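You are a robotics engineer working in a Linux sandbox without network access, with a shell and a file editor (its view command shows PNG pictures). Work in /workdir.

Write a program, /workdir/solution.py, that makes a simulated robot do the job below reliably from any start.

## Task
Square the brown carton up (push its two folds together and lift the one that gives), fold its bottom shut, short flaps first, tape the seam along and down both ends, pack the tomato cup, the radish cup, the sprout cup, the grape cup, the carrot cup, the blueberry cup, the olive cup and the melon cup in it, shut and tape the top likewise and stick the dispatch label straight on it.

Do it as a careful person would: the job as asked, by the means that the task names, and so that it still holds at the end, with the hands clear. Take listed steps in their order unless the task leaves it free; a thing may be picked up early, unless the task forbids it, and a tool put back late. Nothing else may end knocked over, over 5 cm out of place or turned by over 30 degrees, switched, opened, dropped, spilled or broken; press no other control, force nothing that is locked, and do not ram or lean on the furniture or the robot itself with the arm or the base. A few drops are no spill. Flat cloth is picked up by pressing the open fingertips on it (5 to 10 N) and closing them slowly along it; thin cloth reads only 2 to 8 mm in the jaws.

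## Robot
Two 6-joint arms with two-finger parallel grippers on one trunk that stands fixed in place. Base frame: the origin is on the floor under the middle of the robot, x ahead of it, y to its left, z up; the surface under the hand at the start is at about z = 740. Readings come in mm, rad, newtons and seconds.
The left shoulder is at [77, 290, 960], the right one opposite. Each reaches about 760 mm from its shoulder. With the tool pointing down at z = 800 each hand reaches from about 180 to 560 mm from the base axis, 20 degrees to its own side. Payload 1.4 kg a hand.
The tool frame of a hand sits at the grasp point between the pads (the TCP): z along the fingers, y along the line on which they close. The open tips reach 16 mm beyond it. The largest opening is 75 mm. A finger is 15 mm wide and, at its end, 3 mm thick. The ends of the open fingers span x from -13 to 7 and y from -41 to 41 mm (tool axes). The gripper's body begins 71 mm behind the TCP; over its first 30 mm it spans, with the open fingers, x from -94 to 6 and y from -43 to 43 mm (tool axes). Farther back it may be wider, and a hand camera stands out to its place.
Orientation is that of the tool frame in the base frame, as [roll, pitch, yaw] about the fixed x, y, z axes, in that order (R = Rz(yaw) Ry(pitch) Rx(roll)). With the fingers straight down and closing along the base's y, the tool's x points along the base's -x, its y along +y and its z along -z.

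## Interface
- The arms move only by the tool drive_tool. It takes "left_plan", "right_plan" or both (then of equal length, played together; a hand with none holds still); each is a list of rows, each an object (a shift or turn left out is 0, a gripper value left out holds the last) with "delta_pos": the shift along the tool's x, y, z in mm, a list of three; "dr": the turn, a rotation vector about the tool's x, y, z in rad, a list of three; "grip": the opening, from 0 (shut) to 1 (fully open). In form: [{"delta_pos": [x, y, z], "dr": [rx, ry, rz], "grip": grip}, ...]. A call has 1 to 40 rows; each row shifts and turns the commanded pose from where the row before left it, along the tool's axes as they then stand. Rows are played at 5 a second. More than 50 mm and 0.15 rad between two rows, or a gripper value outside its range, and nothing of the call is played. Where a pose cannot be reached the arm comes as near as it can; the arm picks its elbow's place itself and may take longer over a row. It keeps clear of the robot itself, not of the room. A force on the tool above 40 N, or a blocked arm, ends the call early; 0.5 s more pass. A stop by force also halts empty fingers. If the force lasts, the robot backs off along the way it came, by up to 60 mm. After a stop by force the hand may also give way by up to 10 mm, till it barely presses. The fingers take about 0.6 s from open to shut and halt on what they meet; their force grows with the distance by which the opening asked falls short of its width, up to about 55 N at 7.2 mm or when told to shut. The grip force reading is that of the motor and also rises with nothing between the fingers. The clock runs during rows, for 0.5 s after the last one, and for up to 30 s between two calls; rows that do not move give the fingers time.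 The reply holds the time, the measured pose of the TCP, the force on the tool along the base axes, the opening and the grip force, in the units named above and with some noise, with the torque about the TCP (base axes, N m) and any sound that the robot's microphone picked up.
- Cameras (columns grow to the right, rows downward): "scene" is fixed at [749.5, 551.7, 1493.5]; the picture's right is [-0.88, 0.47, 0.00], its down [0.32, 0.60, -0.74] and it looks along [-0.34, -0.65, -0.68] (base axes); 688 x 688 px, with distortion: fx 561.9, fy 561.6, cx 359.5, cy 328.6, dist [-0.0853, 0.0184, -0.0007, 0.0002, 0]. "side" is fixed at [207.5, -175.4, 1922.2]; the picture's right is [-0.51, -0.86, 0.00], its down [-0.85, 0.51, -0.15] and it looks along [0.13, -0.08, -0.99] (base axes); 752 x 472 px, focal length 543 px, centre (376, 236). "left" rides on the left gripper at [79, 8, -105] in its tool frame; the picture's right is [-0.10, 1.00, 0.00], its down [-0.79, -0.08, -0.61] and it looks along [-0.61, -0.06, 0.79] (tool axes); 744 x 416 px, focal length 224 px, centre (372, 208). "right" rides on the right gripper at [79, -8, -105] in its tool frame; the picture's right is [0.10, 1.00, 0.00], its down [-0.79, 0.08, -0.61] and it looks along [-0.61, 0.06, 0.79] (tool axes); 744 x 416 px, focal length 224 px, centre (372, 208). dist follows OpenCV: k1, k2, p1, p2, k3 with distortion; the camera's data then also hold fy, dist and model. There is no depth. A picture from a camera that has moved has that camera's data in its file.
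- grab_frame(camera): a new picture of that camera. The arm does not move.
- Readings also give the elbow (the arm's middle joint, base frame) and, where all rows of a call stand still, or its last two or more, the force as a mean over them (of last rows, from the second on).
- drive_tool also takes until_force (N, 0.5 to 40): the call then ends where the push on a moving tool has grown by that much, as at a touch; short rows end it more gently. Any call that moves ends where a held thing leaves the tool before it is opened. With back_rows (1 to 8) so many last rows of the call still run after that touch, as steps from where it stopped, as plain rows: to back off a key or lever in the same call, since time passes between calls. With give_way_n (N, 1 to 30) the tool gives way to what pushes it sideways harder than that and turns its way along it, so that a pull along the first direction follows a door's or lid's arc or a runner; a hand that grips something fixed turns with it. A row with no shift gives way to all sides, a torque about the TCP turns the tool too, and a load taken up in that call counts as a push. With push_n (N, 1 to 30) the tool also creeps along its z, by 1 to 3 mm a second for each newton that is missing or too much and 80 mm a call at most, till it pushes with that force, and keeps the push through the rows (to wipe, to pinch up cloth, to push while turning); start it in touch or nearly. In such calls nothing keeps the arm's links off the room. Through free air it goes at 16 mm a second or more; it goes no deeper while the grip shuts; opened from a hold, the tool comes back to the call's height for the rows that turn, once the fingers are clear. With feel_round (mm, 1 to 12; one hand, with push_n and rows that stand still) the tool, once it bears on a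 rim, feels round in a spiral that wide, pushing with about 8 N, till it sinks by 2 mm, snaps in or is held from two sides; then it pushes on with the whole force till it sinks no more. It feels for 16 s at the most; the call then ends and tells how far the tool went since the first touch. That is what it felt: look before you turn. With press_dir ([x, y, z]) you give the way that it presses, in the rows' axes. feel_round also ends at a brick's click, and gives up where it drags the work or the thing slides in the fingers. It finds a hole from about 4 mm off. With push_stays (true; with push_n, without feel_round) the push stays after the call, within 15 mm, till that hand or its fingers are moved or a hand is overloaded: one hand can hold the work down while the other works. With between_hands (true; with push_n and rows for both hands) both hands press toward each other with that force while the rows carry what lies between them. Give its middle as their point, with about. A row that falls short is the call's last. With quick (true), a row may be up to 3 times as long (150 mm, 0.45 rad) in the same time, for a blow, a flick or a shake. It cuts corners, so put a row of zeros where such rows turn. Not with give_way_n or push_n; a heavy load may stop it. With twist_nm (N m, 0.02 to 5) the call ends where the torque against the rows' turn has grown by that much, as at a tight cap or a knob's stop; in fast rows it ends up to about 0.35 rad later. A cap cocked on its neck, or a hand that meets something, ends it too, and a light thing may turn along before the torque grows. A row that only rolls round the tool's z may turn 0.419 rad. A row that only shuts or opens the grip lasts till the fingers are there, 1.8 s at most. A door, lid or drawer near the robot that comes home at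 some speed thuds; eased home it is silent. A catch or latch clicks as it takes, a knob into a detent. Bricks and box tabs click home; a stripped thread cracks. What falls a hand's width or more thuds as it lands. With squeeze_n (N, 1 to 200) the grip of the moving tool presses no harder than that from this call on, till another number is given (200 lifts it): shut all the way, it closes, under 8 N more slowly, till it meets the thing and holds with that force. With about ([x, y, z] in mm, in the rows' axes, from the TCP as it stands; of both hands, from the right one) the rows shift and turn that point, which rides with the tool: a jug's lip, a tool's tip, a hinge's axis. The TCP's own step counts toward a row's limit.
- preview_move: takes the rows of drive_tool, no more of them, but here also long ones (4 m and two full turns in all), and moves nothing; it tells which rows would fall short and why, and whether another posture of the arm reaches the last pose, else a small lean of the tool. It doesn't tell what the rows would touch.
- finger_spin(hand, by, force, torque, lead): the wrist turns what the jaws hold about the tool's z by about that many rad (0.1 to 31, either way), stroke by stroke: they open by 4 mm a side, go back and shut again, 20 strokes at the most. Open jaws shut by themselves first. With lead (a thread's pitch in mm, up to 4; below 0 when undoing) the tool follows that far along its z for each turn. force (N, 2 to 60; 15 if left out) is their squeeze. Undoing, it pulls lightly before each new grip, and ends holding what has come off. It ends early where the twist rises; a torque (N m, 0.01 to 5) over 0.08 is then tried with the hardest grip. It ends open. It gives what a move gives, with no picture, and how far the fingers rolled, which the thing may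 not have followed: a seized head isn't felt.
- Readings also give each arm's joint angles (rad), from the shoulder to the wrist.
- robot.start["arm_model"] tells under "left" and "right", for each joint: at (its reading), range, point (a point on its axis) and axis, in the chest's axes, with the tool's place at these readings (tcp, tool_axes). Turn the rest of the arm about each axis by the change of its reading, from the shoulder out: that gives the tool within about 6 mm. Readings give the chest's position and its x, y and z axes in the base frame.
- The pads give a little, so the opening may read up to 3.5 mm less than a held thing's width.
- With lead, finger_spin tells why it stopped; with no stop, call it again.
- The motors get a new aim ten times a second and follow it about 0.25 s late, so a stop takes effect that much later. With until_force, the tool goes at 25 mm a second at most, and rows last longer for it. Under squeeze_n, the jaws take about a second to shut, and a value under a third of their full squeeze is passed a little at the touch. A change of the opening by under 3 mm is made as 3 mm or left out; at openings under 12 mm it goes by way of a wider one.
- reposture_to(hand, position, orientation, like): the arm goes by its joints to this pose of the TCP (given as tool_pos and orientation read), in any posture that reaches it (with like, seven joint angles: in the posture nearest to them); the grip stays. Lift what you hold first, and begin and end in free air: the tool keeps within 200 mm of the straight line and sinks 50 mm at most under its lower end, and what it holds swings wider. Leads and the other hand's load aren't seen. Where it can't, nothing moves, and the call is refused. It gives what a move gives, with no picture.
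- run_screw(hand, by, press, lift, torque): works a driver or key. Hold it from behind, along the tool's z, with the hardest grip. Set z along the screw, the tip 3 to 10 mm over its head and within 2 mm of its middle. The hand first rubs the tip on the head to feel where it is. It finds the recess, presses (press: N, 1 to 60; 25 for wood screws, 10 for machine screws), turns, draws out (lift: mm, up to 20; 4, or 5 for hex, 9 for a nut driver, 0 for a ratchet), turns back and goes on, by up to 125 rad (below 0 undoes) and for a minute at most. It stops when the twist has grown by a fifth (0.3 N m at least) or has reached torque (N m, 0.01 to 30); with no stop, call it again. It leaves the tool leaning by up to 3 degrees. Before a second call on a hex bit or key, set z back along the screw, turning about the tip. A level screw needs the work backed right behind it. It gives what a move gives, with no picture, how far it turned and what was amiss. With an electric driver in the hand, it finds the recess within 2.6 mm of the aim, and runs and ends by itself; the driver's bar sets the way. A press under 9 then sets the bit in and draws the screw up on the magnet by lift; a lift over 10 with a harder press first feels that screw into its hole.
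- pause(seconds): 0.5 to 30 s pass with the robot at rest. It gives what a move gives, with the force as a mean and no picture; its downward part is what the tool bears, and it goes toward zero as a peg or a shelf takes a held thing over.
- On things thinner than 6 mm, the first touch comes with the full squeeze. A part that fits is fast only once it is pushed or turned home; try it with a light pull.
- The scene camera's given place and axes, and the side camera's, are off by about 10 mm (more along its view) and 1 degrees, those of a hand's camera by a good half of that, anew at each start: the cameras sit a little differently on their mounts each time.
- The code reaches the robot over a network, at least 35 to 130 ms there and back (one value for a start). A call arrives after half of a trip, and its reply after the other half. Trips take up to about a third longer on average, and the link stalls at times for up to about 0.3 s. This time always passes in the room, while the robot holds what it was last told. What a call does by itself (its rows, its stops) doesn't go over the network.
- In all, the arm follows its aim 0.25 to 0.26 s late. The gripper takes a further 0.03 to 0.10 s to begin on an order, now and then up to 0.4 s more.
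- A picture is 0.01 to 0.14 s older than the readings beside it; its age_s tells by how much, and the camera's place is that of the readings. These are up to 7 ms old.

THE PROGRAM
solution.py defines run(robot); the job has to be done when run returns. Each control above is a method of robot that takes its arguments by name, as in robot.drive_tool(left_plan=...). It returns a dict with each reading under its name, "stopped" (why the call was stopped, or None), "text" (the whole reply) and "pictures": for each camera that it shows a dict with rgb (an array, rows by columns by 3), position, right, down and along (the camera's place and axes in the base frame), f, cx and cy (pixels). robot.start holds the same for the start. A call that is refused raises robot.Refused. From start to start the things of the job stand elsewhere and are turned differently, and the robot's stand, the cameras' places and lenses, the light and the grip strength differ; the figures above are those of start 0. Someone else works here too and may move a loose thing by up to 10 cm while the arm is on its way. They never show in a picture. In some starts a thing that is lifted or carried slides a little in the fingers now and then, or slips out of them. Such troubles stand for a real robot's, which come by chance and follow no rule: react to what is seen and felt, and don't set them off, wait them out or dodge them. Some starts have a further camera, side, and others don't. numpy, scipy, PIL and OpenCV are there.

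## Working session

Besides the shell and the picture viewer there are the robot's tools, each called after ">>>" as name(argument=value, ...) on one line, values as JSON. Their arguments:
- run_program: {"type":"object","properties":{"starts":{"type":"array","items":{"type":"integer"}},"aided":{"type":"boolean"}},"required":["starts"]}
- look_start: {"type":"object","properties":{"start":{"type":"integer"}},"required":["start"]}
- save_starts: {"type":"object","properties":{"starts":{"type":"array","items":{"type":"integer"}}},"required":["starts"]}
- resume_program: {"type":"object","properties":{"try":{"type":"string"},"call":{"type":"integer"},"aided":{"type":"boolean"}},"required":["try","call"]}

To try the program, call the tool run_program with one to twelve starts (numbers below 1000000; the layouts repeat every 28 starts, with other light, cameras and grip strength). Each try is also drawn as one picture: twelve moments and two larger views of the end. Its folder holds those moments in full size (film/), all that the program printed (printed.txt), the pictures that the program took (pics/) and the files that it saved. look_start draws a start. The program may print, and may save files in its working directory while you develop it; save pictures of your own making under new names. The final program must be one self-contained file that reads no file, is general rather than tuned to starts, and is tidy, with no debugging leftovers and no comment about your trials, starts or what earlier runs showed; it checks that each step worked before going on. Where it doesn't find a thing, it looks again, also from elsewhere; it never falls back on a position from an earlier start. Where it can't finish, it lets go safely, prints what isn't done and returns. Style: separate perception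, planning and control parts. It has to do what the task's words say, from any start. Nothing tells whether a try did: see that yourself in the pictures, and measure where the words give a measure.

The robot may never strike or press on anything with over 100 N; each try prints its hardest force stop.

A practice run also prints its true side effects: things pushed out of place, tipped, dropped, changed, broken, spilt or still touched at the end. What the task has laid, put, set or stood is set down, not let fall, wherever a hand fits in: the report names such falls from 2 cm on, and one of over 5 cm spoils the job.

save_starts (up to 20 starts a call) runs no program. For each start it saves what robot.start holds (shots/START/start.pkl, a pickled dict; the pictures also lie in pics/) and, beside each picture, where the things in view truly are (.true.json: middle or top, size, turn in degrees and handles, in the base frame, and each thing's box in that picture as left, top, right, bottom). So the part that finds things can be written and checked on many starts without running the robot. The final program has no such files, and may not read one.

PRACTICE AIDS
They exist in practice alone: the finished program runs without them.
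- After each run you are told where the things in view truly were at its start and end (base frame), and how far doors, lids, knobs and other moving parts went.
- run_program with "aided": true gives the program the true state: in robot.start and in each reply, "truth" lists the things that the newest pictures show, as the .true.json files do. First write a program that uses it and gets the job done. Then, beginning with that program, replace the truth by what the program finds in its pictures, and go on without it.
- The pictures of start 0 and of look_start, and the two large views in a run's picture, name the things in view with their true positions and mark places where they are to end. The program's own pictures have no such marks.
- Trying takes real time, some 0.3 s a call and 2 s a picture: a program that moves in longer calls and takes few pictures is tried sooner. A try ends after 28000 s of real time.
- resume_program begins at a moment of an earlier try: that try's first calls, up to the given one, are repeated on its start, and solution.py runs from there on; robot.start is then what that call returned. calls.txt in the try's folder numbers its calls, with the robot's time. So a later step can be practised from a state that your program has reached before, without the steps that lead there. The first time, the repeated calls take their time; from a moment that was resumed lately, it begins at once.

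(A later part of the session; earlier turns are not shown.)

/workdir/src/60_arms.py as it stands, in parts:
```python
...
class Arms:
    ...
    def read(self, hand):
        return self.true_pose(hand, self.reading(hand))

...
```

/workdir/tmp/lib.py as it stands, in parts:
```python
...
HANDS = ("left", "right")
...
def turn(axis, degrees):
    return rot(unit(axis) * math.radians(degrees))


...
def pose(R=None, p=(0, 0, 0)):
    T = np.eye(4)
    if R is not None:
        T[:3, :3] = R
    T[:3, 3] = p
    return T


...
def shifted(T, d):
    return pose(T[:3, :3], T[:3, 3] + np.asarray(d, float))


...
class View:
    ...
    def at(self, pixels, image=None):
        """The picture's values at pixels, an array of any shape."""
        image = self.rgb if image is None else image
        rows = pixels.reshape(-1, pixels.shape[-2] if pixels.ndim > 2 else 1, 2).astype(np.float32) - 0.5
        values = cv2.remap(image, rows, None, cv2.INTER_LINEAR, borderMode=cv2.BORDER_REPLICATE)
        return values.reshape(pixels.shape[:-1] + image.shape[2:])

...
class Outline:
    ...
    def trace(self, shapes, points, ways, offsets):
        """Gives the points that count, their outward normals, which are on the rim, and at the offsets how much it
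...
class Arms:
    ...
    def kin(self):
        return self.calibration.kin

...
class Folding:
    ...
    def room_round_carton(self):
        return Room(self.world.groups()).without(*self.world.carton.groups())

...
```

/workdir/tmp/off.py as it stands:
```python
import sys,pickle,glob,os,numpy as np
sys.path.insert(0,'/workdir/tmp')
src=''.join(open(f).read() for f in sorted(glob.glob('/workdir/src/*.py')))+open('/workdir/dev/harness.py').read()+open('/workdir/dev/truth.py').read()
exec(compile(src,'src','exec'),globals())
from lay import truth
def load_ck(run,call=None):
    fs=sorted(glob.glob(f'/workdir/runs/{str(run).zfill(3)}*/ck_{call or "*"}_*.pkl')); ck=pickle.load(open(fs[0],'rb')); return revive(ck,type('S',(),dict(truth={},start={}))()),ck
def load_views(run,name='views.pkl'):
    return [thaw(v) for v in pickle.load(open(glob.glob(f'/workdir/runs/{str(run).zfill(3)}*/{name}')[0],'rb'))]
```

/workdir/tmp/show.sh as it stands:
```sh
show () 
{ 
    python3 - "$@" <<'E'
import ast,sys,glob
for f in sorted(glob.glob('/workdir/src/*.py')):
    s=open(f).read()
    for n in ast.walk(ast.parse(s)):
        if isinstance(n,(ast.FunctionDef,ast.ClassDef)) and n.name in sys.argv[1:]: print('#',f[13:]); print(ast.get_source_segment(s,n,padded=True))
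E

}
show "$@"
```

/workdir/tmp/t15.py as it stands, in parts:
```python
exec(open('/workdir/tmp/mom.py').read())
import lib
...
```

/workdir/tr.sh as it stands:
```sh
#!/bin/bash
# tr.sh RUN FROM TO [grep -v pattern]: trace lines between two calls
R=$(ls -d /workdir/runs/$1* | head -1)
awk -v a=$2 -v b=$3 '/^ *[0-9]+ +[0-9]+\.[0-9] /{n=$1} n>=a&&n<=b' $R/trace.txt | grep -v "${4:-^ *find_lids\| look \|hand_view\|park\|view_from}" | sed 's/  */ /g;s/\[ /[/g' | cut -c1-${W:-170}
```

```bash
cd /workdir && cat tmp/recs.py tmp/mom.py; W=170 ./tr.sh 126_start318 186 232
```

```text
exec(open('/workdir/tmp/off.py').read())
def recs(kind):
    for f in sorted(glob.glob(f'/workdir/runs/*/rec_{kind}_*.pkl')):
        r=thaw(pickle.load(open(f,'rb')))
        for v in r['views']: v.rgb=v.rgb.astype(np.float32)
        yield f.split('runs/')[1].replace('_start','s').replace('/rec_'+kind,'')[:-4],r
def draw(v,shapes,col,im=None):
    im=np.clip(v.rgb,0,255).astype(np.uint8)[:,:,::-1].copy() if im is None else im
    for T,h,d in shapes:
        P=apply(T,h*np.array(list(itertools.product((-1,1),repeat=3))))
        for a in range(8):
            for b in (a^1,a^2,a^4):
                if a<b: cv2.polylines(im,[(v.project(np.linspace(P[a],P[b],6))*16-8).astype(np.int32)],False,col,1,cv2.LINE_AA,4)
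    return im
def sheet(ims,cols,name='/workdir/tmp/m.png',sc=1):
    ims=[cv2.resize(i,None,fx=sc,fy=sc,interpolation=cv2.INTER_AREA if sc<1 else cv2.INTER_CUBIC) for i in ims]
    H=max(i.shape[0] for i in ims);W=max(i.shape[1] for i in ims); out=np.zeros(((len(ims)+cols-1)//cols*H,cols*W,3),np.uint8)
    for k,i in enumerate(ims): out[k//cols*H:k//cols*H+i.shape[0],k%cols*W:k%cols*W+i.shape[1]]=i
    cv2.imwrite(name,out)
def crop(v,im,pts,size=370):
    p=v.project(pts); lo,hi=p.min(0)-25,p.max(0)+25; c=(lo+hi)/2; s=max(hi-lo)
    M=np.array([[size/s,0,size/2-c[0]*size/s],[0,size/s,size/2-c[1]*size/s]])
    return cv2.warpAffine(im,M,(size,size),flags=cv2.INTER_CUBIC)
from PIL import Image
def looks(run,a=0,b=9999,cams=None):
    """views of a run, with .world and .truth"""
    R=glob.glob(f'/workdir/runs/{str(run).zfill(3)}*')[0]; rs=[]; out=[]
    with open(R+'/looks.pkl','rb') as f:
        while True:
            try: rs.append(pickle.load(f))
            except EOFError: break
    pics=sorted(glob.glob(R+'/pics/*.png'),key=lambda p:int(os.path.basename(p).split('_')[0]))[-len(rs):]
    for r,p in zip(rs,pics):
        if not a<=r['view']['call']<=b or (cams and r['view']['camera'] not in cams): continue
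        r=thaw(r); v=object.__new__(View); v.__dict__.update(r['view']); v.world=r['world']; assert v.camera in p,(p,v.camera)
        v.rgb=np.asarray(Image.open(p).convert('RGB'),np.float32); v.rgb*=200/max(float(np.percentile(v.rgb[::4,::4],98)),5.0); out.append(v)
    return out
View.tint=TABLE_HUES; View.doubt=2.0; View.robot=np.zeros((0,4))
import sys,pickle,re,glob; sys.path.insert(0,'/workdir/tmp')
from lib import *
np.set_printoptions(precision=2,suppress=True,linewidth=200)
src=open('/workdir/dev/harness.py').read()
exec(src[src.index('def records'):src.index('def begin')])
class _S:
    truth={}; start={}
def at(run,call):
    f=glob.glob('/workdir/runs/%s*/moments.pkl'%run)[0]
    for t,sig,blob in records(f):
        ck=pickle.loads(blob)
        if ck['calls']>=call: return revive(ck,_S()),ck
 fit_carton 0.95 at [448. -88. 829.] yaw -94 pitch 90 roll 0 skew 93 up [1, 1, 1, 1] low [0, 0, 0, 0]
 true at [448. -88. 828.] yaw -94 pitch 90 roll 0 skew 93 up [0, 0, 1, 0] low [0, 0, 0, 0]
 ===== stand_up
189 369.5 stand_up:2776 L[296 -1 937] e[-2 -2 -3] a1 F[0 0 3] o54.7 
190 371.2 stand_up:2777 L[343 -35 929] e[-2 -1 0] a1 F[-2 3 3] o54.7 
191 372.4 stand_up:2778 L[343 -36 929] e[-2 -1 1] a1 F[0 1 0] o2.6 
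192 377.9 stand_up:2782 L[494 -43 988] e[10 -4 8] a3 F[8 -6 8] o2.6 
193 378.7 let_go:2156 L[494 -43 987] e[10 -3 7] a3 F[5 -4 6] o2.6 
194 380.6 let_go:2157 L[499 -44 989] e[15 -4 9] a5 F[-7 5 -4] o50.6 left hand out of reach, approached as far as the arm can: row 1 (row 1: the arm can't take that pose f
195 382.0 stand_up:2785 L[470 -12 1021] e[-4 -2 -5] a5 F[0 -1 -3] o50.6 
199 392.2 anchor left
 fit_carton 0.92 at [417. -75. 874.] yaw -90 pitch 0 roll 0 skew 89 up [1, 1, 0, 4] low [0, 0, 0, 0]
 true at [417. -76. 874.] yaw -90 pitch 0 roll -0 skew 88 up [0, 0, 0, 2] low [0, 0, 0, 0]
 ===== seal_bottom
205 400.2 hook_short_fla:2856 L[392 70 1018] e[-2 0 2] a1 F[-5 2 -3] o56.6 
206 401.2 hook_short_fla:2856 R[330 -374 1066] e[0 -2 -1] a0 F[-1 0 -1] o56.0 
207 406.1 hook_short_fla:2856 R[434 -220 1018] e[0 -1 2] a1 F[5 -1 2] o56.0 
208 407.8 press_through:2840 L[393 37 1012] e[-1 2 -1] a1 F[5 0 2] o56.6 R[435 -188 1013] e[1 -4 0] a1 F[-5 -1 -4] o56.3 
209 409.1 press_through:2840 L[394 32 1007] e[1 18 -5] a5 F[-4 15 6] o57.0 R[437 -183 1008] e[3 -19 -3] a5 F[-5 -12 5] o56.3 
 lags [9. 11.] 1
210 409.9 press_through:2840 L[394 31 1008] e[1 23 -8] a6 F[-3 17 8] o57.0 R[437 -182 1008] e[4 -25 -7] a7 F[-5 -14 6] o56.6 
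 lags [8. 10.] 1
211 410.7 press_through:2840 L[394 31 1008] e[1 26 -10] a7 F[4 15 11] o57.3 R[437 -181 1008] e[5 -27 -8] a8 F[-4 -16 8] o56.6 
 lags [8. 9.] 1
212 411.6 press_through:2840 L[394 31 1008] e[1 26 -11] a7 F[3 15 12] o57.3 R[437 -181 1008] e[5 -27 -8] a8 F[-5 -16 8] o56.6 
 lags [8. 9.] 2
213 412.6 press_through:2840 L[393 13 999] e[1 20 -7] a6 F[-1 11 7] o57.0 R[437 -166 996] e[5 -23 -10] a7 F[0 -10 1] o56.6 
214 413.4 press_through:2840 L[393 13 999] e[1 20 -7] a6 F[-2 12 6] o57.0 R[437 -166 996] e[5 -22 -10] a7 F[0 -9 1] o56.6 
215 414.3 press_through:2840 L[393 13 999] e[1 19 -7] a6 F[-2 12 7] o57.0 R[437 -165 996] e[5 -22 -10] a7 F[0 -9 1] o56.6 
216 415.1 press_through:2840 L[393 13 999] e[1 19 -7] a6 F[-2 12 6] o57.0 R[437 -165 996] e[5 -22 -10] a7 F[0 -8 1] o56.6 
217 416.3 press_through:2840 L[388 8 984] e[-3 22 -7] a5 F[-6 14 6] o57.0 R[437 -155 986] e[5 -20 -5] a6 F[-5 -11 3] o56.6 
218 417.1 press_through:2840 L[388 8 983] e[-3 22 -8] a6 F[-2 13 7] o57.0 R[437 -155 986] e[5 -20 -5] a6 F[-3 -11 3] o56.6 
219 418.8 press_through:2840 L[379 12 963] e[-7 24 -4] a7 F[-3 13 12] o44.8 R[431 -150 974] e[10 -14 5] a4 F[3 -9 15] o43.8 
220 419.6 press_through:2840 L[379 12 963] e[-7 24 -4] a7 F[-3 14 12] o44.8 R[431 -150 974] e[10 -14 5] a4 F[3 -8 14] o43.8 
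221 420.4 press_through:2840 L[379 12 963] e[-7 24 -4] a7 F[-3 13 12] o44.8 R[431 -150 974] e[10 -14 5] a4 F[2 -9 13] o43.8 
222 421.3 press_through:2840 L[379 12 963] e[-7 24 -4] a7 F[-4 14 12] o44.8 R[431 -151 974] e[10 -14 4] a4 F[2 -9 12] o43.8 
223 423.3 press_through:2840 L[384 -4 957] e[-4 -2 14] a11 F[1 1 1] o27.8 R[417 -143 953] e[4 2 8] a7 F[-1 0 0] o28.8 stopped in row 5 (left hand): the held thing left th
224 424.6 press_through:2840 L[388 -7 951] e[0 -4 9] a3 F[-3 4 11] o28.2 R[413 -144 948] e[0 1 2] a0 F[4 0 5] o28.5 
225 426.2 press_through:2840 L[393 -5 942] e[-5 -13 21] a25 F[4 -3 2] o12.2 R[404 -150 941] e[-9 3 15] a22 F[-1 -1 2] o13.4 stopped in row 3 (left hand): the held thing l
226 428.0 press_through:2840 L[391 3 935] e[-7 -6 14] a8 F[5 -3 23] o16.6 R[410 -167 927] e[-3 -14 1] a5 F[-3 -2 10] o13.4 
227 429.4 press_through:2840 L[389 3 926] e[-9 -15 23] a14 F[2 -3 31] o16.6 R[402 -168 918] e[-9 -15 5] a9 F[4 -5 18] o13.4 
228 430.2 press_through:2840 L[388 3 925] e[-9 -16 23] a14 F[1 -3 32] o16.6 R[401 -168 918] e[-11 -17 3] a10 F[3 -4 19] o13.4 
229 431.0 press_through:2840 L[388 3 925] e[-9 -16 23] a14 F[4 -4 32] o16.6 R[401 -168 917] e[-12 -17 3] a10 F[4 -4 18] o13.4 
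230 431.9 press_through:2840 L[388 3 925] e[-9 -16 23] a14 F[4 -5 32] o16.6 R[401 -168 917] e[-12 -17 3] a10 F[3 -4 16] o13.4 
231 433.1 press_through:2840 L[388 -6 937] e[-9 -37 50] a25 F[0 2 15] o15.0 R[394 -176 913] e[-16 -19 13] a16 F[-7 -2 1] o13.4 stopped in row 3 (left hand): the force on 
232 434.9 withdraw:2169 L[386 2 952] e[-2 8 -76] a4 F[0 1 1] o13.1 stopped in row 4 (left hand): the held thing left the tool; the commanded pose i
```

```bash
cd /workdir && grep -A40 "===== seal_bottom" runs/126_start319/trace.txt | grep -v lags | head -26 | cut -c1-130; bash tmp/show.sh hook Touch | cut -c1-170; ls runs/126_start318/film; python3 - <<'E'
import cv2,glob,numpy as np
fs=sorted(glob.glob('/workdir/runs/126_start318/film/*.png'))[-4:-1]+sorted(glob.glob('/workdir/runs/126_start317/film/*.png'))[-3:-2]
ims=[cv2.imread(f) for f in fs]; print([i.shape for i in ims],fs)
ims=[cv2.resize(i,(640,int(640*i.shape[0]/i.shape[1]))) for i in ims]
cv2.imwrite('/workdir/tmp/m.png',np.vstack([np.hstack(ims[:2]),np.hstack(ims[2:])]))
E
```

```text
      ===== seal_bottom
182 375.0 hook_short_fla:2856 L[ 389   67 1018] e[-1  1  2] a0 F[5 0 3] o55.6 
183 376.1 hook_short_fla:2856 R[ 322 -274 1073] e[-2 -1 -2] a0 F[ 1 -3  1] o55.9 
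184 380.7 hook_short_fla:2856 R[ 421 -223 1016] e[0 1 0] a0 F[-8  1 -4] o55.9 
185 382.3 press_through:2840 L[ 389   33 1012] e[-1  3 -1] a0 F[-4  3  0] o55.9 R[ 423 -190 1011] e[ 1 -2 -1] a1 F[ 6 -2  2] o55.9
186 383.6 press_through:2840 L[ 388   17 1010] e[-1  7 -3] a2 F[-6  8 -2] o55.9 R[ 422 -174 1008] e[ 1 -6 -4] a2 F[ 5 -5  5] o56.2
187 384.6 press_through:2840 L[ 388    6 1002] e[-1  8 -2] a2 F[0 6 4] o55.9 R[ 424 -164 1000] e[ 2 -7 -3] a2 F[ 3 -5  4] o56.2 
188 385.8 press_through:2840 L[388  -8 991] e[1 5 0] a1 F[1 4 7] o55.9 R[ 423 -150  991] e[ 1 -4 -1] a2 F[-1 -5  6] o56.2 
189 387.4 press_through:2840 L[381 -14 976] e[-2  0  5] a1 F[-3  5  6] o43.5 R[ 415 -142  976] e[5 1 4] a1 F[ 3 -3 10] o44.0 
190 389.2 press_through:2840 L[379 -13 955] e[-8 -5  8] a3 F[ 2 -1  8] o28.4 R[ 413 -142  956] e[10  5  6] a3 F[4 0 9] o28.9 
191 391.4 press_through:2840 L[390  -5 929] e[-7 -5  4] a3 F[-1 -2  4] o14.0 R[ 411 -149  933] e[10  7  6] a3 F[-3  1  3] o13.8 
192 392.6 press_through:2840 L[401  -3 915] e[ 2 -7  5] a2 F[ 4 -2  4] o14.3 R[ 401 -153  914] e[4 7 3] a2 F[4 2 4] o13.8 
193 393.6 press_through:2840 L[403   1 901] e[ 3 -9  5] a3 F[ 2 -2  4] o14.3 R[ 398 -159  901] e[3 8 4] a2 F[0 2 4] o13.8 
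194 394.6 press_through:2840 L[404   9 888] e[  3 -10   4] a3 F[ 1 -3  3] o14.3 R[ 396 -166  888] e[ 2 10  3] a3 F[-3  1  1] o13.8
195 395.7 press_through:2840 L[403  18 879] e[  2 -11   2] a3 F[ 1 -1  3] o14.3 R[ 398 -177  879] e[ 3 10  1] a3 F[5 2 2] o13.8 
197 410.5 crease_short_f:2864 L[399  -7 932] e[ 0  1 -3] a1 F[ 1 -1 -3] o14.3 R[ 405 -150  934] e[2 0 0] a1 F[-6 -1 -2] o13.8 
198 412.3 crease_short_f:2865 L[ 402   63 1023] e[ 0  1 -2] a1 F[-2  0 -3] o14.3 R[ 402 -221 1024] e[ 1 -1  0] a0 F[-6  1 -3] o13.
199 415.2 hand_view:2245   L[ 344  112 1110] e[ 0 -1 -2] a1 F[ 5 -1  3] o14.3 
200 415.2 look left rbf=95 rw=92 fbf=-1 bbf=-1 lbf=91 ([318.0, -78.0, 874.0], -90.0, 90)
201 418.5 hand_view:2245   R[ 249 -247 1198] e[-1  1 -1] a1 F[0 0 2] o13.8 
202 418.5 look right lbf=91 fbf=-1 lw=92 bbf=-1 bw=87 ([318.0, -78.0, 874.0], -90.0, 90)
203 418.5 look scene lbf=91 fbf=-1 lw=92 bbf=-1 bw=87 ([318.0, -78.0, 874.0], -90.0, 90)
204 418.5 look side lbf=91 fbf=-1 lw=92 bbf=-1 bw=87 ([318.0, -78.0, 874.0], -90.0, 90)
      find_lids gr[ 0 -1] ol[ 0 -1] ca[1 0] me[1 0]
      find_lids 
      find_lids ca[ 0 -1] ol[1 0] to[ 1 -1] me[ 1 -1] bl[ 1 -1] gr[1 0] sp[1 0] ra[ 0 -2]
# 54_carton_moves.py
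class Touch:
    """A hand's pose on the work: the place where it touches, the way in which it pushes, and its opening."""

    def __init__(self, T, place, push, opening):
        self.T, self.place, self.push, self.opening = T, place, push, opening

    def pressing(self, kin, force):
        return kin.loaded(self.T, self.push * force, self.place)

    def off(self, distance):
        return shifted(self.T, -self.push * distance)
# 54_carton_moves.py
def hook(carton, hand, angle, off=0.0, radius=63.0):
    """The pad of the outer finger on the short flap at the hand's own end."""
    lean, tilt, roll, opening, aside = (np.interp(angle, HOOK_KEYS[:, 0], column) for column in HOOK_KEYS.T[1:])
    inward, away = -carton.wall(hand)[0][:3, 1], carton.T[:3, 1]
    fingers = (inward * sind(lean) - Z * cosd(lean)) * cosd(tilt) + away * sind(tilt)
    R = axes_zx(fingers, -away * cosd(roll) - inward * sind(roll))
    F = carton.flap(hand, angle)
    place = apply(F, [-aside, BOARD / 2 + off, radius])
    return Touch(tool_at(place, R, vec(0, SIDE[hand] * opening / 2, 15)), place, -F[:3, 1], opening)
00_0s.png
01_24s.png
02_63s.png
03_90s.png
04_117s.png
05_165s.png
06_215s.png
07_253s.png
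08_303s.png
09_355s.png
10_441s.png
11_481s.png
[(400, 640, 3), (400, 640, 3), (400, 640, 3), (400, 640, 3)] ['/workdir/runs/126_start318/film/08_303s.png', '/workdir/runs/126_start318/film/09_355s.png', '/workdir/runs/126_start318/film/10_441s.png', '/workdir/runs/126_start317/film/09_781s.png']
```

View /workdir/tmp/m.png

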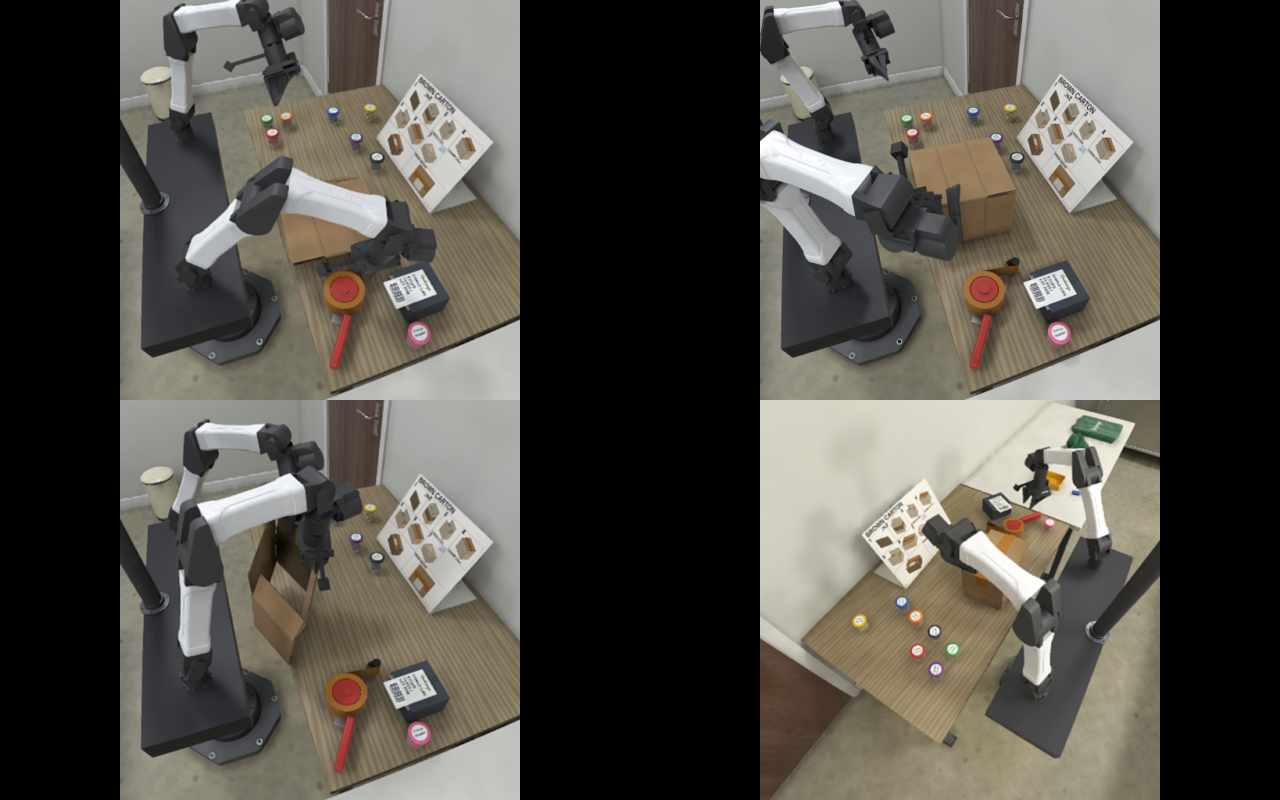

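```bash
cd /workdir && bash tmp/show.sh plan_stand_up | cut -c1-170; python3 - <<'E'
import glob,re
for f in sorted(glob.glob('/workdir/runs/126*/trace.txt')+glob.glob('/workdir/runs/118*/trace.txt')):
    L=open(f).read().split('\n'); out=[]
    for i,l in enumerate(L):
        if ' stand_up:' in l and i+1<len(L) and ' let_go' in L[i+1] and 'o2.' in l:
            t=next((x for x in L[i:i+40] if 'true at' in x),'')
            m=re.search(r'([LR])\[(.*?)\] e\[(.*?)\]',l); u=re.search(r'up (\[.*?\])',t)
            out.append('%s%s e%s %s %s'%(m[1],m[2].split(),m[3].split(),u and u[1],'OOR' if 'reach' in l+L[i+1]+L[i+2] else ''))
    k=[i for i,l in enumerate(L) if 'hook_short' in l]
    print(f.split('/')[3][9:],' | '.join(out).replace("'",''))
E
```

```text
# 54_carton_moves.py
def plan_stand_up(kin, hand, carton, room, goal):
    """The tool poses by which one hand, holding the lying carton's uppermost flap, stands it up at the goal."""
    body, balls = Room(carton.but(np.eye(4)).groups()), hand_balls(hand, 30)

    def grips(p, flip, path):
        bends = np.interp(np.linspace(0, 1, len(path)), [0.35, 0.85], p[2:]) + carton.upper["far"]
        return [flap_grip(carton, p[0], p[1], bend, flip) for bend in bends]

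    def trouble(p, flip, path=carry_path(carton, goal, 4)):
        local = grips(p, flip, path)
        values = [strain(kin, T @ grip, room, balls)[0] for T, grip in zip(path, local)]
        for T, grip in ((path[0], local[0]), (path[-1], local[-1])):
            gaps = body.gaps(placed(grip, balls))
            gaps[body.names.index("far flap"), FINGERS] = 99
            values += [1 - gaps.min() / 16, strain(kin, backed(T @ grip, 50), room, balls)[0]]
        strained = max(0, abs(p[0]) - 75) / 10 + max(0, abs(p[1]) - 50) / 10 + max(0, np.abs(p[2:]).max() - 15) / 5
        return max(values) + 0.2 * np.mean(values) + abs(p[0]) / 300 + np.abs(p[2:]).sum() / 150 + strained

    seeds = [(along, slant, -10, 10) for along in (-60, 0, 60) for slant in (-45, -25, 0, 25, 45)]
    value, flip, p = min((value, flip, tuple(p)) for flip in (1, -1)
                         for p, value in [minimise(lambda p: trouble(p, flip), seeds, (15, 10, 8, 8), rounds=12)])
    path = carry_path(carton, goal, 6)
    return value, [T @ grip for T, grip in zip(path, grips(np.array(p), flip, path))]
298 L[494, -37, 991] e[7, -4, 10] [0, 0, 0, 1]  | L[473, 15, 903] e[1, 1, 2] [0, 1, 1, 1] 
299 L[493, -46, 989] e[9, -3, 9] [0, 0, 0, 0] 
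300 L[497, -38, 987] e[10, -4, 6] [0, 0, 0, 0] OOR | L[474, 22, 902] e[0, 1, 2] [0, 1, 1, 1] 
301 L[493, -43, 987] e[8, -3, 7] [0, 0, 0, 0]  | L[472, 20, 900] e[1, 1, 1] [0, 1, 1, 1] 
302 L[493, -31, 989] e[8, -3, 9] [0, 0, 0, 1] 
303 L[494, -47, 988] e[7, -2, 7] [0, 0, 0, 0] OOR | L[473, 15, 901] e[0, -1, 2] [0, 1, 1, 1] 
304 L[495, -35, 987] e[11, -3, 8] [0, 0, 1, 2]  | L[472, 20, 902] e[1, 0, 2] [1, 1, 1, 1] 
305 L[495, -29, 987] e[10, -1, 6] [0, 0, 0, 1]  | L[474, 19, 906] e[3, 1, 4] [0, 1, 1, 1] 
306 L[492, -38, 993] e[7, -3, 13] [0, 0, 0, 0] 
307 L[493, -45, 989] e[9, -3, 9] [0, 0, 0, 0]  | L[472, 20, 904] e[2, 0, 5] [0, 1, 1, 1] 
308 L[496, -46, 986] e[9, -1, 6] [0, 0, 0, 0]  | L[474, 24, 902] e[2, 5, 2] [0, 1, 1, 1] 
309 R[494, -64, 985] e[10, 1, 4] [0, 0, 0, 0]  | L[470, 21, 902] e[0, 0, 1] [1, 1, 1, 1] 
310 L[492, -42, 990] e[6, -2, 10] [0, 0, 0, 1]  | L[472, 22, 905] e[1, 0, 3] [1, 1, 1, 1] 
312 L[494, -40, 989] e[8, -2, 8] [0, 0, 0, 1]  | L[474, 23, 902] e[3, 4, 3] [0, 1, 1, 1] 
313 L[498, -41, 988] e[12, -3, 8] [0, 0, 0, 2]  | L[477, 21, 902] e[2, 0, 0] [1, 1, 1, 1] 
314 L[495, -46, 986] e[7, -2, 4] [0, 0, 0, 1]  | L[472, 20, 900] e[1, 1, 2] [0, 1, 1, 1] 
315 L[495, -47, 986] e[10, -3, 5] [0, 0, 0, 0]  | L[476, 18, 898] e[2, 0, -1] [0, 1, 1, 1] 
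316 R[495, -20, 990] e[9, -1, 9] [0, 0, 0, 0]  | L[467, 21, 901] e[0, 0, 1] [1, 1, 1, 0] 
317 R[490, -79, 989] e[8, 2, 8] [0, 0, 0, 2] OOR
318 L[494, -43, 988] e[10, -4, 8] [0, 0, 0, 2] OOR
319 L[494, -51, 988] e[10, 0, 8] [0, 0, 0, 1]  | L[476, 20, 902] e[1, 0, 2] [0, 1, 1, 1] 
320 L[494, -35, 989] e[9, -5, 9] [0, 0, 0, 0]  | L[468, 20, 901] e[0, 0, 3] [1, 1, 1, 0] 
321 L[492, -45, 988] e[8, -3, 7] [0, 0, 0, 0]  | L[470, 18, 903] e[1, -1, 3] [0, 1, 1, 1] 
322 L[493, -41, 987] e[6, -4, 6] [0, 0, 0, 1]  | L[472, 20, 902] e[-1, 0, 3] [0, 1, 1, 1] 
```

```bash
cd /workdir && python3 - <<'E'
import glob,re
for f in sorted(glob.glob('/workdir/runs/126*/trace.txt')+glob.glob('/workdir/runs/118*/trace.txt')):
    L=open(f).read().split('\n'); out=[]
    for key in ('===== seal_bottom','===== seal_top'):
        k=[i for i,l in enumerate(L) if key in l]
        if not k: continue
        k=next((i for i in range(k[0],len(L)) if 'hook_short' in L[i]),None)
        if k is None: continue
        t=next(x for x in L[k::-1] if 'true at' in x); u=re.search(r'skew (\d+) up (\[.*?\])',t)
        P=[l for l in L[k:k+30] if 'press_through' in l][1:4]
        out.append(u[1]+u[2]+' '+' '.join('/'.join(x.split()[1] for x in re.findall(r'F\[(.*?)\]',l)) for l in P))
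    print(f.split('/')[3][9:],' | '.join(out))
E
grep -h " look " runs/126_start318/trace.txt | sed -n '/^19[6-9]\|^20[0-4]/p' | cut -c1-150; grep -n "HOOK_KEYS =" -A8 src/54_carton_moves.py; sed -n 1,75p src/35_things.py
```

```text
298 87[0, 0, 0, 1] 6/-4 7/-5 7/-5 | 88[2, -1, 1, 1] 8/-3 5/-6 5/-4
299 88[0, 0, 0, 0] 7/-5 8/-5 7/-4
300 87[0, 0, 0, 0] 3/-5 9/-6 6/-4 | 88[1, -1, 1, 1] 8/-7 7/-5 4/-3
301 87[0, 0, 0, 0] 4/-4 7/-5 4/-4 | 88[2, -1, 1, 1] 6/-5 7/-4 5/-3
302 86[0, 0, 0, 1] 6/-5 8/-5 5/-3
303 88[0, 0, 0, 0] 9/-5 5/-6 6/-6 | 88[1, -1, 1, 1] 7/-5 6/-4 6/-4
304 87[0, 0, 1, 2] 7/-4 6/-4 4/-4 | 88[2, -2, 1, 1] 6/-5 6/-6 7/-4
305 87[0, 0, 0, 1] 7/-4 7/-5 3/-4 | 88[0, 0, 1, 1] 5/-4 6/-5 6/-3
306 88[0, 0, 0, 0] 6/-4 7/-6 5/-5
307 87[0, 0, 0, 0] 7/-6 7/-5 7/-6 | 88[1, -1, 1, 1] 7/-3 7/-4 6/-4
308 87[0, 0, 0, 0] 5/-5 2/-6 7/-4
309 87[0, 0, 0, 0] 7/-6 7/-6 6/-6 | 88[1, -1, 1, 1] 6/-4 6/-4 4/-4
310 89[0, 0, 0, 1] 4/-5 7/-5 7/-4 | 88[0, 0, 1, 1] 5/-5 6/-3 6/-4
312 88[0, 0, 0, 1] 8/-5 5/-6 8/-6 | 88[1, 0, 1, 1] 6/-4 8/-4 5/-4
313 86[0, 0, 0, 2] 7/-6 8/-5 3/-5 | 88[2, -1, 1, 1] 7/-5 6/-6 5/-3
314 89[0, 0, 0, 1] 3/-6 6/-5 4/-4 | 88[1, -1, 1, 1] 7/-6 7/-5 6/-4
315 88[0, 0, 0, 0] 4/-5 7/-5 4/-3 | 88[1, 0, 1, 1] 5/-5 6/-4 5/-4
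316 86[0, 0, 0, 0] 6/-5 7/-5 8/-3 | 88[1, 0, 1, 1] 8/-6 6/-4 5/-4
317 89[0, 0, 0, 2] 7/-5 7/-4 4/-5
318 88[0, 0, 0, 2] 15/-12 17/-14 15/-16
319 90[0, 0, 0, 1] 8/-5 6/-5 4/-5 | 88[1, 0, 1, 1] 8/-5 8/-4 6/-3
320 87[0, 0, 0, 0] 6/-4 7/-5 5/-4 | 88[2, 0, 1, 0] 7/-4 6/-5 4/-2
321 88[0, 0, 0, 0] 5/-5 9/-5 8/-5 | 88[1, 0, 1, 1] 6/-2 6/-4 6/-4
322 87[0, 0, 0, 1] 5/-5 8/-4 8/-6 | 88[2, -1, 1, 1] 4/-4 7/-5 6/-3
200 392.2 look left lbf=0 fbf=0 lw=87 bbf=2 ([330.0, -74.0, 874.0], -90.0, 90)
202 396.3 look right rbf=0 lbf=0 rw=87 fbf=0 lw=87 ([330.0, -74.0, 874.0], -90.0, 90)
203 396.3 look scene rbf=0 lbf=0 rw=87 fbf=0 lw=87 ([330.0, -74.0, 874.0], -90.0, 90)
204 396.3 look side rbf=0 lbf=0 rw=87 fbf=0 lw=87 ([330.0, -74.0, 874.0], -90.0, 90)
216:HOOK_KEYS = np.array([[0, 35, 11, 0, 56, 20], [45, 35, 11, 0, 56, 20], [60, 36, 8, 25, 44, 16], [90, 36, 0, 80, 14, 4],
217-                      [120, 28, 0, 90, 14, 0], [155, 16, 0, 90, 14, 0]], float)
218-
219-
220-def hook(carton, hand, angle, off=0.0, radius=63.0):
221-    """The pad of the outer finger on the short flap at the hand's own end."""
222-    lean, tilt, roll, opening, aside = (np.interp(angle, HOOK_KEYS[:, 0], column) for column in HOOK_KEYS.T[1:])
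223-    inward, away = -carton.wall(hand)[0][:3, 1], carton.T[:3, 1]
224-    fingers = (inward * sind(lean) - Z * cosd(lean)) * cosd(tilt) + away * sind(tilt)


# ====================================================== models: the things

CUP_RADIUS, CUP_HEIGHT, CUP_TAPER = 27.0, 60.0, 6.0
CUP_BALLS = np.array([[0, 0, height, CUP_RADIUS + 1] for height in (26, 38)])
HALF_LENGTH, HALF_WIDTH, HALF_HEIGHT, BOARD, FLAP = 125.0, 85.0, 48.0, 4.0, 86.0
SIDES = ("left", "right", "near", "far")
LABEL_HALF, FEEDER_HEIGHT = vec(38, 57), 75.0
LEAFLET_HALF, LEAFLET_LEAN = vec(2, 210, 163), 36.0
HUB, ROLLER, ROLLER_RADIUS = vec(129.5, 27.5, 24), vec(231, -32, 0), 14.5
GUN_HEIGHT, GUN_WEIGHT, GUN_CENTRE = 29.0, 4.0, vec(95, 15, 0)
GUN_BALLS = np.array([[-45, 0, 0, 22], [-15, 0, 0, 22], [128, 26, 0, 52], [100, 50, 0, 30], [154, 50, 0, 30],
                      [128, 55, 0, 30], [150, 2, 0, 30], [95, 2, 0, 30], [185, -10, 0, 28], [212, -18, 14, 16],
                      [212, -18, -14, 16], [231, -32, 14, 14], [231, -32, -14, 14]]
                     + [[x, y, -20, 9] for x, y in ((72, -38), (112, -38), (152, -38), (192, -38), (228, 18))], float)


class Load:
    """What a hand holds: the least opening that it leaves, the grip and the balls that cover it in its own frame, its
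    weight and where that acts. All is kept in the tool's frame."""

    def __init__(self, name, width=0.0, grip=np.eye(4), balls=np.zeros((0, 4)), weight=0.0, centre=(0, 0, 0)):
        self.name, self.width, self.weight, self.frame = name, width, weight, inv(grip)
        self.balls, self.centre = placed(self.frame, balls), apply(self.frame, centre)


NO_LOAD, FLAP_LOAD = Load(None), Load("carton", 1.2)


def gun_load(grip):
    return Load("tape gun", 15, grip, GUN_BALLS, GUN_WEIGHT, GUN_CENTRE)


def cup_load(name, grip):
    return Load(name, 40, grip, CUP_BALLS, 0.5, Z * CUP_HEIGHT / 2)


class Carton:
    """The carton as a ring of four walls. Its frame has x along the length, toward the robot's right, and z
    through the opening that is being worked on. Flap angles run from 0 (straight on) to 90 (shut)."""

    def __init__(self, T, skew=90.0, upper=None, lower=None):
        self.T, self.skew = T, skew
        self.upper = dict(upper or dict.fromkeys(SIDES, 0.0))
        self.lower = dict(lower or dict.fromkeys(SIDES, 0.0))

    def but(self, T=None, skew=None, **upper):
        return Carton(self.T if T is None else T, self.skew if skew is None else skew, {**self.upper, **upper},
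                      self.lower)

    def wall(self, side):
        """A wall's frame (x along it, y outward, z as the carton's) at its middle, and its half length."""
        slant = vec(cosd(self.skew), sind(self.skew), 0)
        across = vec(slant[1], -slant[0], 0)
        out, middle, half = {"left": (-across, -X * HALF_LENGTH, HALF_WIDTH), "right": (across, X * HALF_LENGTH, HALF_WIDTH),
                             "near": (-Y, -slant * HALF_WIDTH, HALF_LENGTH), "far": (Y, slant * HALF_WIDTH, HALF_LENGTH)}[side]
        return self.T @ pose(axes_zy(Z, out), middle + out * BOARD / 2), half

    def flap(self, side, angle=None, upper=True):
        """A flap's frame on the middle of its crease: x along the crease, y out of its face, z toward its edge."""
        W, half = self.wall(side)
        if angle is None:
            angle = (self.upper if upper else self.lower)[side]
        height = HALF_HEIGHT - (BOARD if half == HALF_WIDTH else 0)
        return W @ pose(None if upper else turn(Y, 180)) @ pose(turn(X, angle), Z * height)

    def flap_shape(self, side, angle=None, upper=True):
        return box(self.flap(side, angle, upper) @ pose(None, Z * FLAP / 2), [self.wall(side)[1] - 2, BOARD / 2, FLAP / 2])

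    def groups(self):
        walls = [box(W, [half + 2, BOARD / 2, HALF_HEIGHT]) for W, half in map(self.wall, SIDES)]
        out = {"carton": walls + [self.flap_shape(side, upper=False) for side in SIDES]}
        return {**out, **{side + " flap": [self.flap_shape(side)] for side in SIDES}}
```

```bash
cd /workdir && cat src/*.py > tmp/lib.py && bash tmp/show.sh flap_grip carry_path strain plan_site | cut -c1-170 && cat > tmp/su.py <<'E'
exec(open('/workdir/tmp/mom.py').read())
import lib,inspect
src=inspect.getsource(lib.plan_stand_up)
for run,call in (('126_start318',188),('126_start317',178),('126_start313',189),('126_start316',191),('126_start321',236)):
    job,ck=at(run,call); c=job.world.carton; room=job.folding.room_round_carton(); out=[]
    for cap,dx in ((15,0),(6,0),(6,-12),(2,-12),(2,-20)):
        G=dict(lib.__dict__); exec(src.replace('np.abs(p[2:]).max() - 15) / 5','np.abs(p[2:]).max() - 15) / 5 + max(0,p[3]-%g)/3'%cap).replace('return value, [','return value, p, ['),G)
        goal=shifted(job.site,X*dx)@pose(turn(Z,-5))
        r=min(((*G['plan_stand_up'](job.arms.kin[h],h,c,room,goal)[:2],h) for h in HANDS),key=lambda r:r[0])
        out.append('%s %.2f %s'%(r[2][0],r[0],np.round(r[1]).astype(int)))
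    print(run,' | '.join(out))
E
python3 tmp/su.py
```

```text
# 50_paths.py
def strain(kin, T, room, tool_balls, skip=None, want=25.0):
    """How awkward a tool pose is: 0 with room to spare, 1 at a joint's end or in touch, more beyond.
    The balls that `skip` picks may touch. Also gives the arm's balls."""
    q = kin.inverse(T)
    if q is None:
        return 6 + norm(T[:3, 3] - kin.base) / 200, None
    balls = arm_balls(kin, q, tool_balls)
    tested = balls if skip is None else np.delete(balls, skip, 0)
    return max(0.0, 1 - kin.margin(q) / 0.35, 1 - room.clearance(tested) / want), balls
# 54_carton_moves.py
def carry_path(carton, goal, count):
    """The lying carton's poses as it is stood up at the goal. Its far lower edge gets there early, while it still
    trails the hand: pushed ahead, it would jam on the table."""
    foot = vec(0, -HALF_WIDTH, corners(carton.but(np.eye(4)).shapes())[:, 2].min())
    first, last, path = apply(carton.T, foot), apply(goal, foot), [carton.T]
    for s in np.linspace(0, 1, count + 1):
        progress, lift = (np.interp(6 * s, range(7), keys) for keys in ((0, 0.2, 0.45, 0.7, 0.92, 1, 1), (10, 15, 20, 25, 22, 12, 6)))
        T = carton.but(blend(carton.T, goal, s)).set_down().T
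        path.append(shifted(T, flat(first + (last - first) * progress - apply(T, foot)) + Z * lift))
    return path + [carton.but(goal).set_down().T]
# 54_carton_moves.py
def flap_grip(carton, along, slant, bend, flip, depth=26.0):
    """In the carton's frame: the pads on both faces of the far flap, the fingers coming over its edge."""
    R = axes_zy(-Z * cosd(slant) + X * sind(slant), Y * flip)
    return carton.but(np.eye(4)).flap("far", bend) @ pose(R, [along, 0, FLAP - depth])
# 54_carton_moves.py
def plan_site(world):
    """Where the carton stands to be folded and taped: on the table, as near as may be to where the arms work best."""
    def site(p):
        return pose(turn(Z, p[2]), [p[0], p[1], TABLE + HALF_HEIGHT + FLAP])

    def cost(p):
        feet = apply(site(p), [[x * HALF_LENGTH, y * HALF_WIDTH, 0] for x in (-1, 1) for y in (-1, 1)])
        return norm((p - best) * [1, 0.6, 3]) + 10 * max(0, world.overhang(feet) + 15)

    best = vec(410, -82, -88)
    own = vec(*world.carton.T[:2, 3], bearing(world.carton.T[:3, 0]))
    return site(minimise(cost, [best, own], (25, 25, 6), rounds=30)[0])
126_start318 l 0.30 [-38  34 -15  14] | l 0.53 [-37  44 -14   6] | l 0.51 [-44  39 -12   6] | l 0.65 [-42  49 -14   1] | l 0.67 [-51  43 -12   1]
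126_start317 r 0.14 [  0 -18 -14  13] | r 0.65 [ 12 -23 -12   6] | r 0.59 [ 19 -22 -14   6] | r 0.76 [  7 -28 -14   2] | r 0.68 [ -3 -27 -10   2]
126_start313 l 0.34 [-42  29 -14  15] | l 0.79 [-32  42 -11   6] | l 0.64 [-29  42 -15   5] | l 0.89 [-42  44 -14   2] | l 0.85 [-40  42 -12   2]
126_start316 r 0.39 [-67 -21 -15  14] | l 0.69 [-35  48 -12   5] | l 0.55 [-35  46 -14   5] | l 0.85 [-46  49 -12   1] | l 0.75 [-46  49 -15   1]
126_start321 l 0.35 [-42  34 -11  15] | l 0.68 [-36  48 -14   5] | l 0.59 [-33  45 -13   5] | l 0.75 [-40  49 -15   2] | l 0.77 [-44  46 -11   2]
```

```bash
cd /workdir && bash tmp/show.sh end_pinch fit_carton | cut -c1-170; python3 - <<'E'
import glob,re
for f in sorted(glob.glob('/workdir/runs/126*/trace.txt')+glob.glob('/workdir/runs/118*/trace.txt')):
    L=open(f).read().split('\n'); out=[]
    k=[i for i,l in enumerate(L) if ' lay_down:' in l]
    if not k: continue
    for i in k[:3]:
        out.append(' '.join('%s%s e%s'%(m[0],m[1].split(),m[2].split()[2]) for m in re.findall(r'([LR])\[(.*?)\] e\[(.*?)\]',L[i])))
    t=next(x for x in L[k[0]:] if 'true at' in x)
    print(f.split('/')[3][9:],' | '.join(out).replace("'",'').replace(',',''),t.split('true at')[1][:38])
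E
```

```text
# 44_outlines.py
def fit_carton(views, *beliefs):
    """The carton as the pictures show it, near the belief that fits best, and the share of its rim that was found.
    The first belief has the benefit of the doubt."""
    outlines, fits = [Outline(view, cardboard) for view in views], []
    for belief in beliefs:
        def carton(x, belief=belief):
            return belief.but(nudged(belief.T, x), belief.skew + x[3]).set_down().but(
                **{side: belief.upper[side] + change for side, change in zip(SIDES, x[4:])})

        flaps = [12.0 if 10 < belief.upper[side] < 85 else 3.0 for side in SIDES]
        x, share, evidence = fit_shapes(outlines, lambda x: carton(x).shapes(), vec(25, 25, 6, 10 if belief.skew > 5 else 0.3, *flaps))
        fits.append((evidence - 25 * len(fits[:1]), carton(x), share))
    return max(fits, key=lambda fit: fit[0])[1:]
# 54_carton_moves.py
def end_pinch(C, hand, pivot, way, lean):
    """The shut fingers' end on the hand's own end wall, on a line through the pivot. They lean from the wall's normal
    toward the far side, or by `way` degrees below it."""
    inward = unit(flat(C[:3, 0])) * SIDE[hand]
    aside = cross(Z, inward) * SIDE[hand] * cosd(way) - Z * sind(way)
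    place = apply(C, pivot) - inward * (HALF_LENGTH + BOARD)
    R = axes_zx(inward * cosd(lean) + aside * sind(lean), -aside)
    return Touch(tool_at(place, R, TIP), place, inward, 0.0)
298 L[339 57 901] e1 R[363 -230 898] e-4 | L[439 61 919] e11 R[445 -226 904] e-6 | L[458 62 888] e1 R[471 -226 884] e-5  [456. -79. 829.] yaw -86 pitch 90 rol
300 L[340 54 892] e-1 R[365 -232 891] e-4 | L[432 61 904] e7 R[440 -225 896] e-4 | L[446 61 881] e-1 R[459 -224 881] e-4  [461. -80. 829.] yaw -88 pitch 90 rol
301 L[338 56 891] e-2 R[356 -230 891] e-4 | L[431 61 903] e-3 R[439 -224 906] e-2 | L[450 62 889] e-2 R[458 -223 891] e-3  [443. -79. 829.] yaw -89 pitch 90 rol
303 L[349 57 866] e-2 R[367 -231 865] e-4 | L[386 60 923] e1 R[393 -227 919] e-5 | L[422 60 896] e0 R[433 -227 894] e-5  [439. -81. 829.] yaw -88 pitch 90 rol
304 L[334 55 881] e-3 R[358 -232 881] e-2 | L[413 61 913] e-2 R[425 -226 915] e-1 | L[438 59 896] e1 R[456 -227 895] e-1  [441. -80. 829.] yaw -87 pitch 90 rol
305 L[348 54 878] e0 R[372 -231 878] e-4 | L[415 59 912] e11 R[423 -227 901] e-4 | L[435 60 881] e-1 R[448 -226 881] e-3  [444. -81. 829.] yaw -88 pitch 90 rol
307 L[335 55 893] e1 R[356 -233 893] e-3 | L[436 60 919] e12 R[442 -227 907] e-3 | L[449 61 894] e1 R[461 -227 892] e-3  [449. -80. 829.] yaw -87 pitch 90 rol
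308 L[342 55 864] e-3 R[373 -230 870] e2 | L[390 61 903] e-4 R[403 -225 915] e6 | L[415 61 891] e4 R[433 -225 895] e5  [432. -81. 829.] yaw -87 pitch 90 rol
309 L[353 60 882] e-4 R[370 -227 882] e-8 | L[419 62 904] e-5 R[431 -224 905] e-9 | L[440 61 888] e0 R[459 -224 883] e-10  [444. -81. 828.] yaw -87 pitch 90 rol
310 L[341 57 889] e0 R[365 -229 889] e-3 | L[430 61 917] e13 R[433 -223 903] e-4 | L[446 62 885] e-1 R[457 -223 886] e-4  [449. -78. 828.] yaw -88 pitch 90 rol
312 L[331 56 889] e1 R[357 -230 888] e-4 | L[421 61 908] e-4 R[434 -225 909] e-6 | L[442 61 895] e0 R[457 -225 893] e-5  [431. -80. 829.] yaw -89 pitch 90 rol
313 L[352 57 885] e-1 R[366 -230 884] e-4 | L[428 62 914] e13 R[432 -224 898] e-5 | L[452 63 895] e10 R[454 -222 881] e-5  [469. -73. 829.] yaw -80 pitch 90 rol
314 L[324 57 873] e-4 R[349 -228 875] e-4 | L[410 60 907] e-6 R[422 -225 912] e-3 | L[429 60 895] e-2 R[448 -224 895] e-4  [440. -81. 829.] yaw -87 pitch 90 rol
315 L[344 52 886] e-3 R[367 -232 889] e-4 | L[417 59 911] e-4 R[428 -226 916] e-4 | L[444 59 894] e-1 R[457 -225 893] e-5  [437. -82. 829.] yaw -88 pitch 90 rol
316 L[349 61 886] e-4 R[354 -230 893] e-3 | L[430 62 916] e11 R[439 -227 907] e-4 | L[447 64 882] e-5 R[463 -225 889] e-3  [462. -78. 828.] yaw -86 pitch 90 rol
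317 L[336 59 865] e-2 R[358 -227 863] e-6 | L[375 54 931] e12 R[396 -220 922] e1 | L[405 53 926] e30 R[435 -221 898] e1  [432. -51. 874.] yaw -96 pitch 180 ro
319 L[336 56 895] e-1 R[364 -230 893] e-6 | L[439 62 914] e11 R[447 -224 899] e-7 | L[454 62 886] e-2 R[465 -224 884] e-7  [457. -77. 829.] yaw -87 pitch 90 rol
320 L[356 56 895] e0 R[373 -230 898] e-2 | L[443 60 887] e-1 R[452 -225 888] e-5 | L[457 61 876] e-1 R[465 -223 877] e-5  [448. -80. 829.] yaw -88 pitch 90 rol
321 L[337 54 881] e-2 R[365 -232 883] e-5 | L[423 59 913] e8 R[431 -227 905] e-5 | L[439 59 888] e-1 R[454 -227 888] e-5  [444. -81. 829.] yaw -88 pitch 90 rol
322 L[340 56 883] e0 R[363 -229 884] e-3 | L[415 60 902] e-4 R[429 -225 907] e-2 | L[437 60 889] e0 R[452 -224 889] e-3  [435. -81. 829.] yaw -88 pitch 90 rol
```

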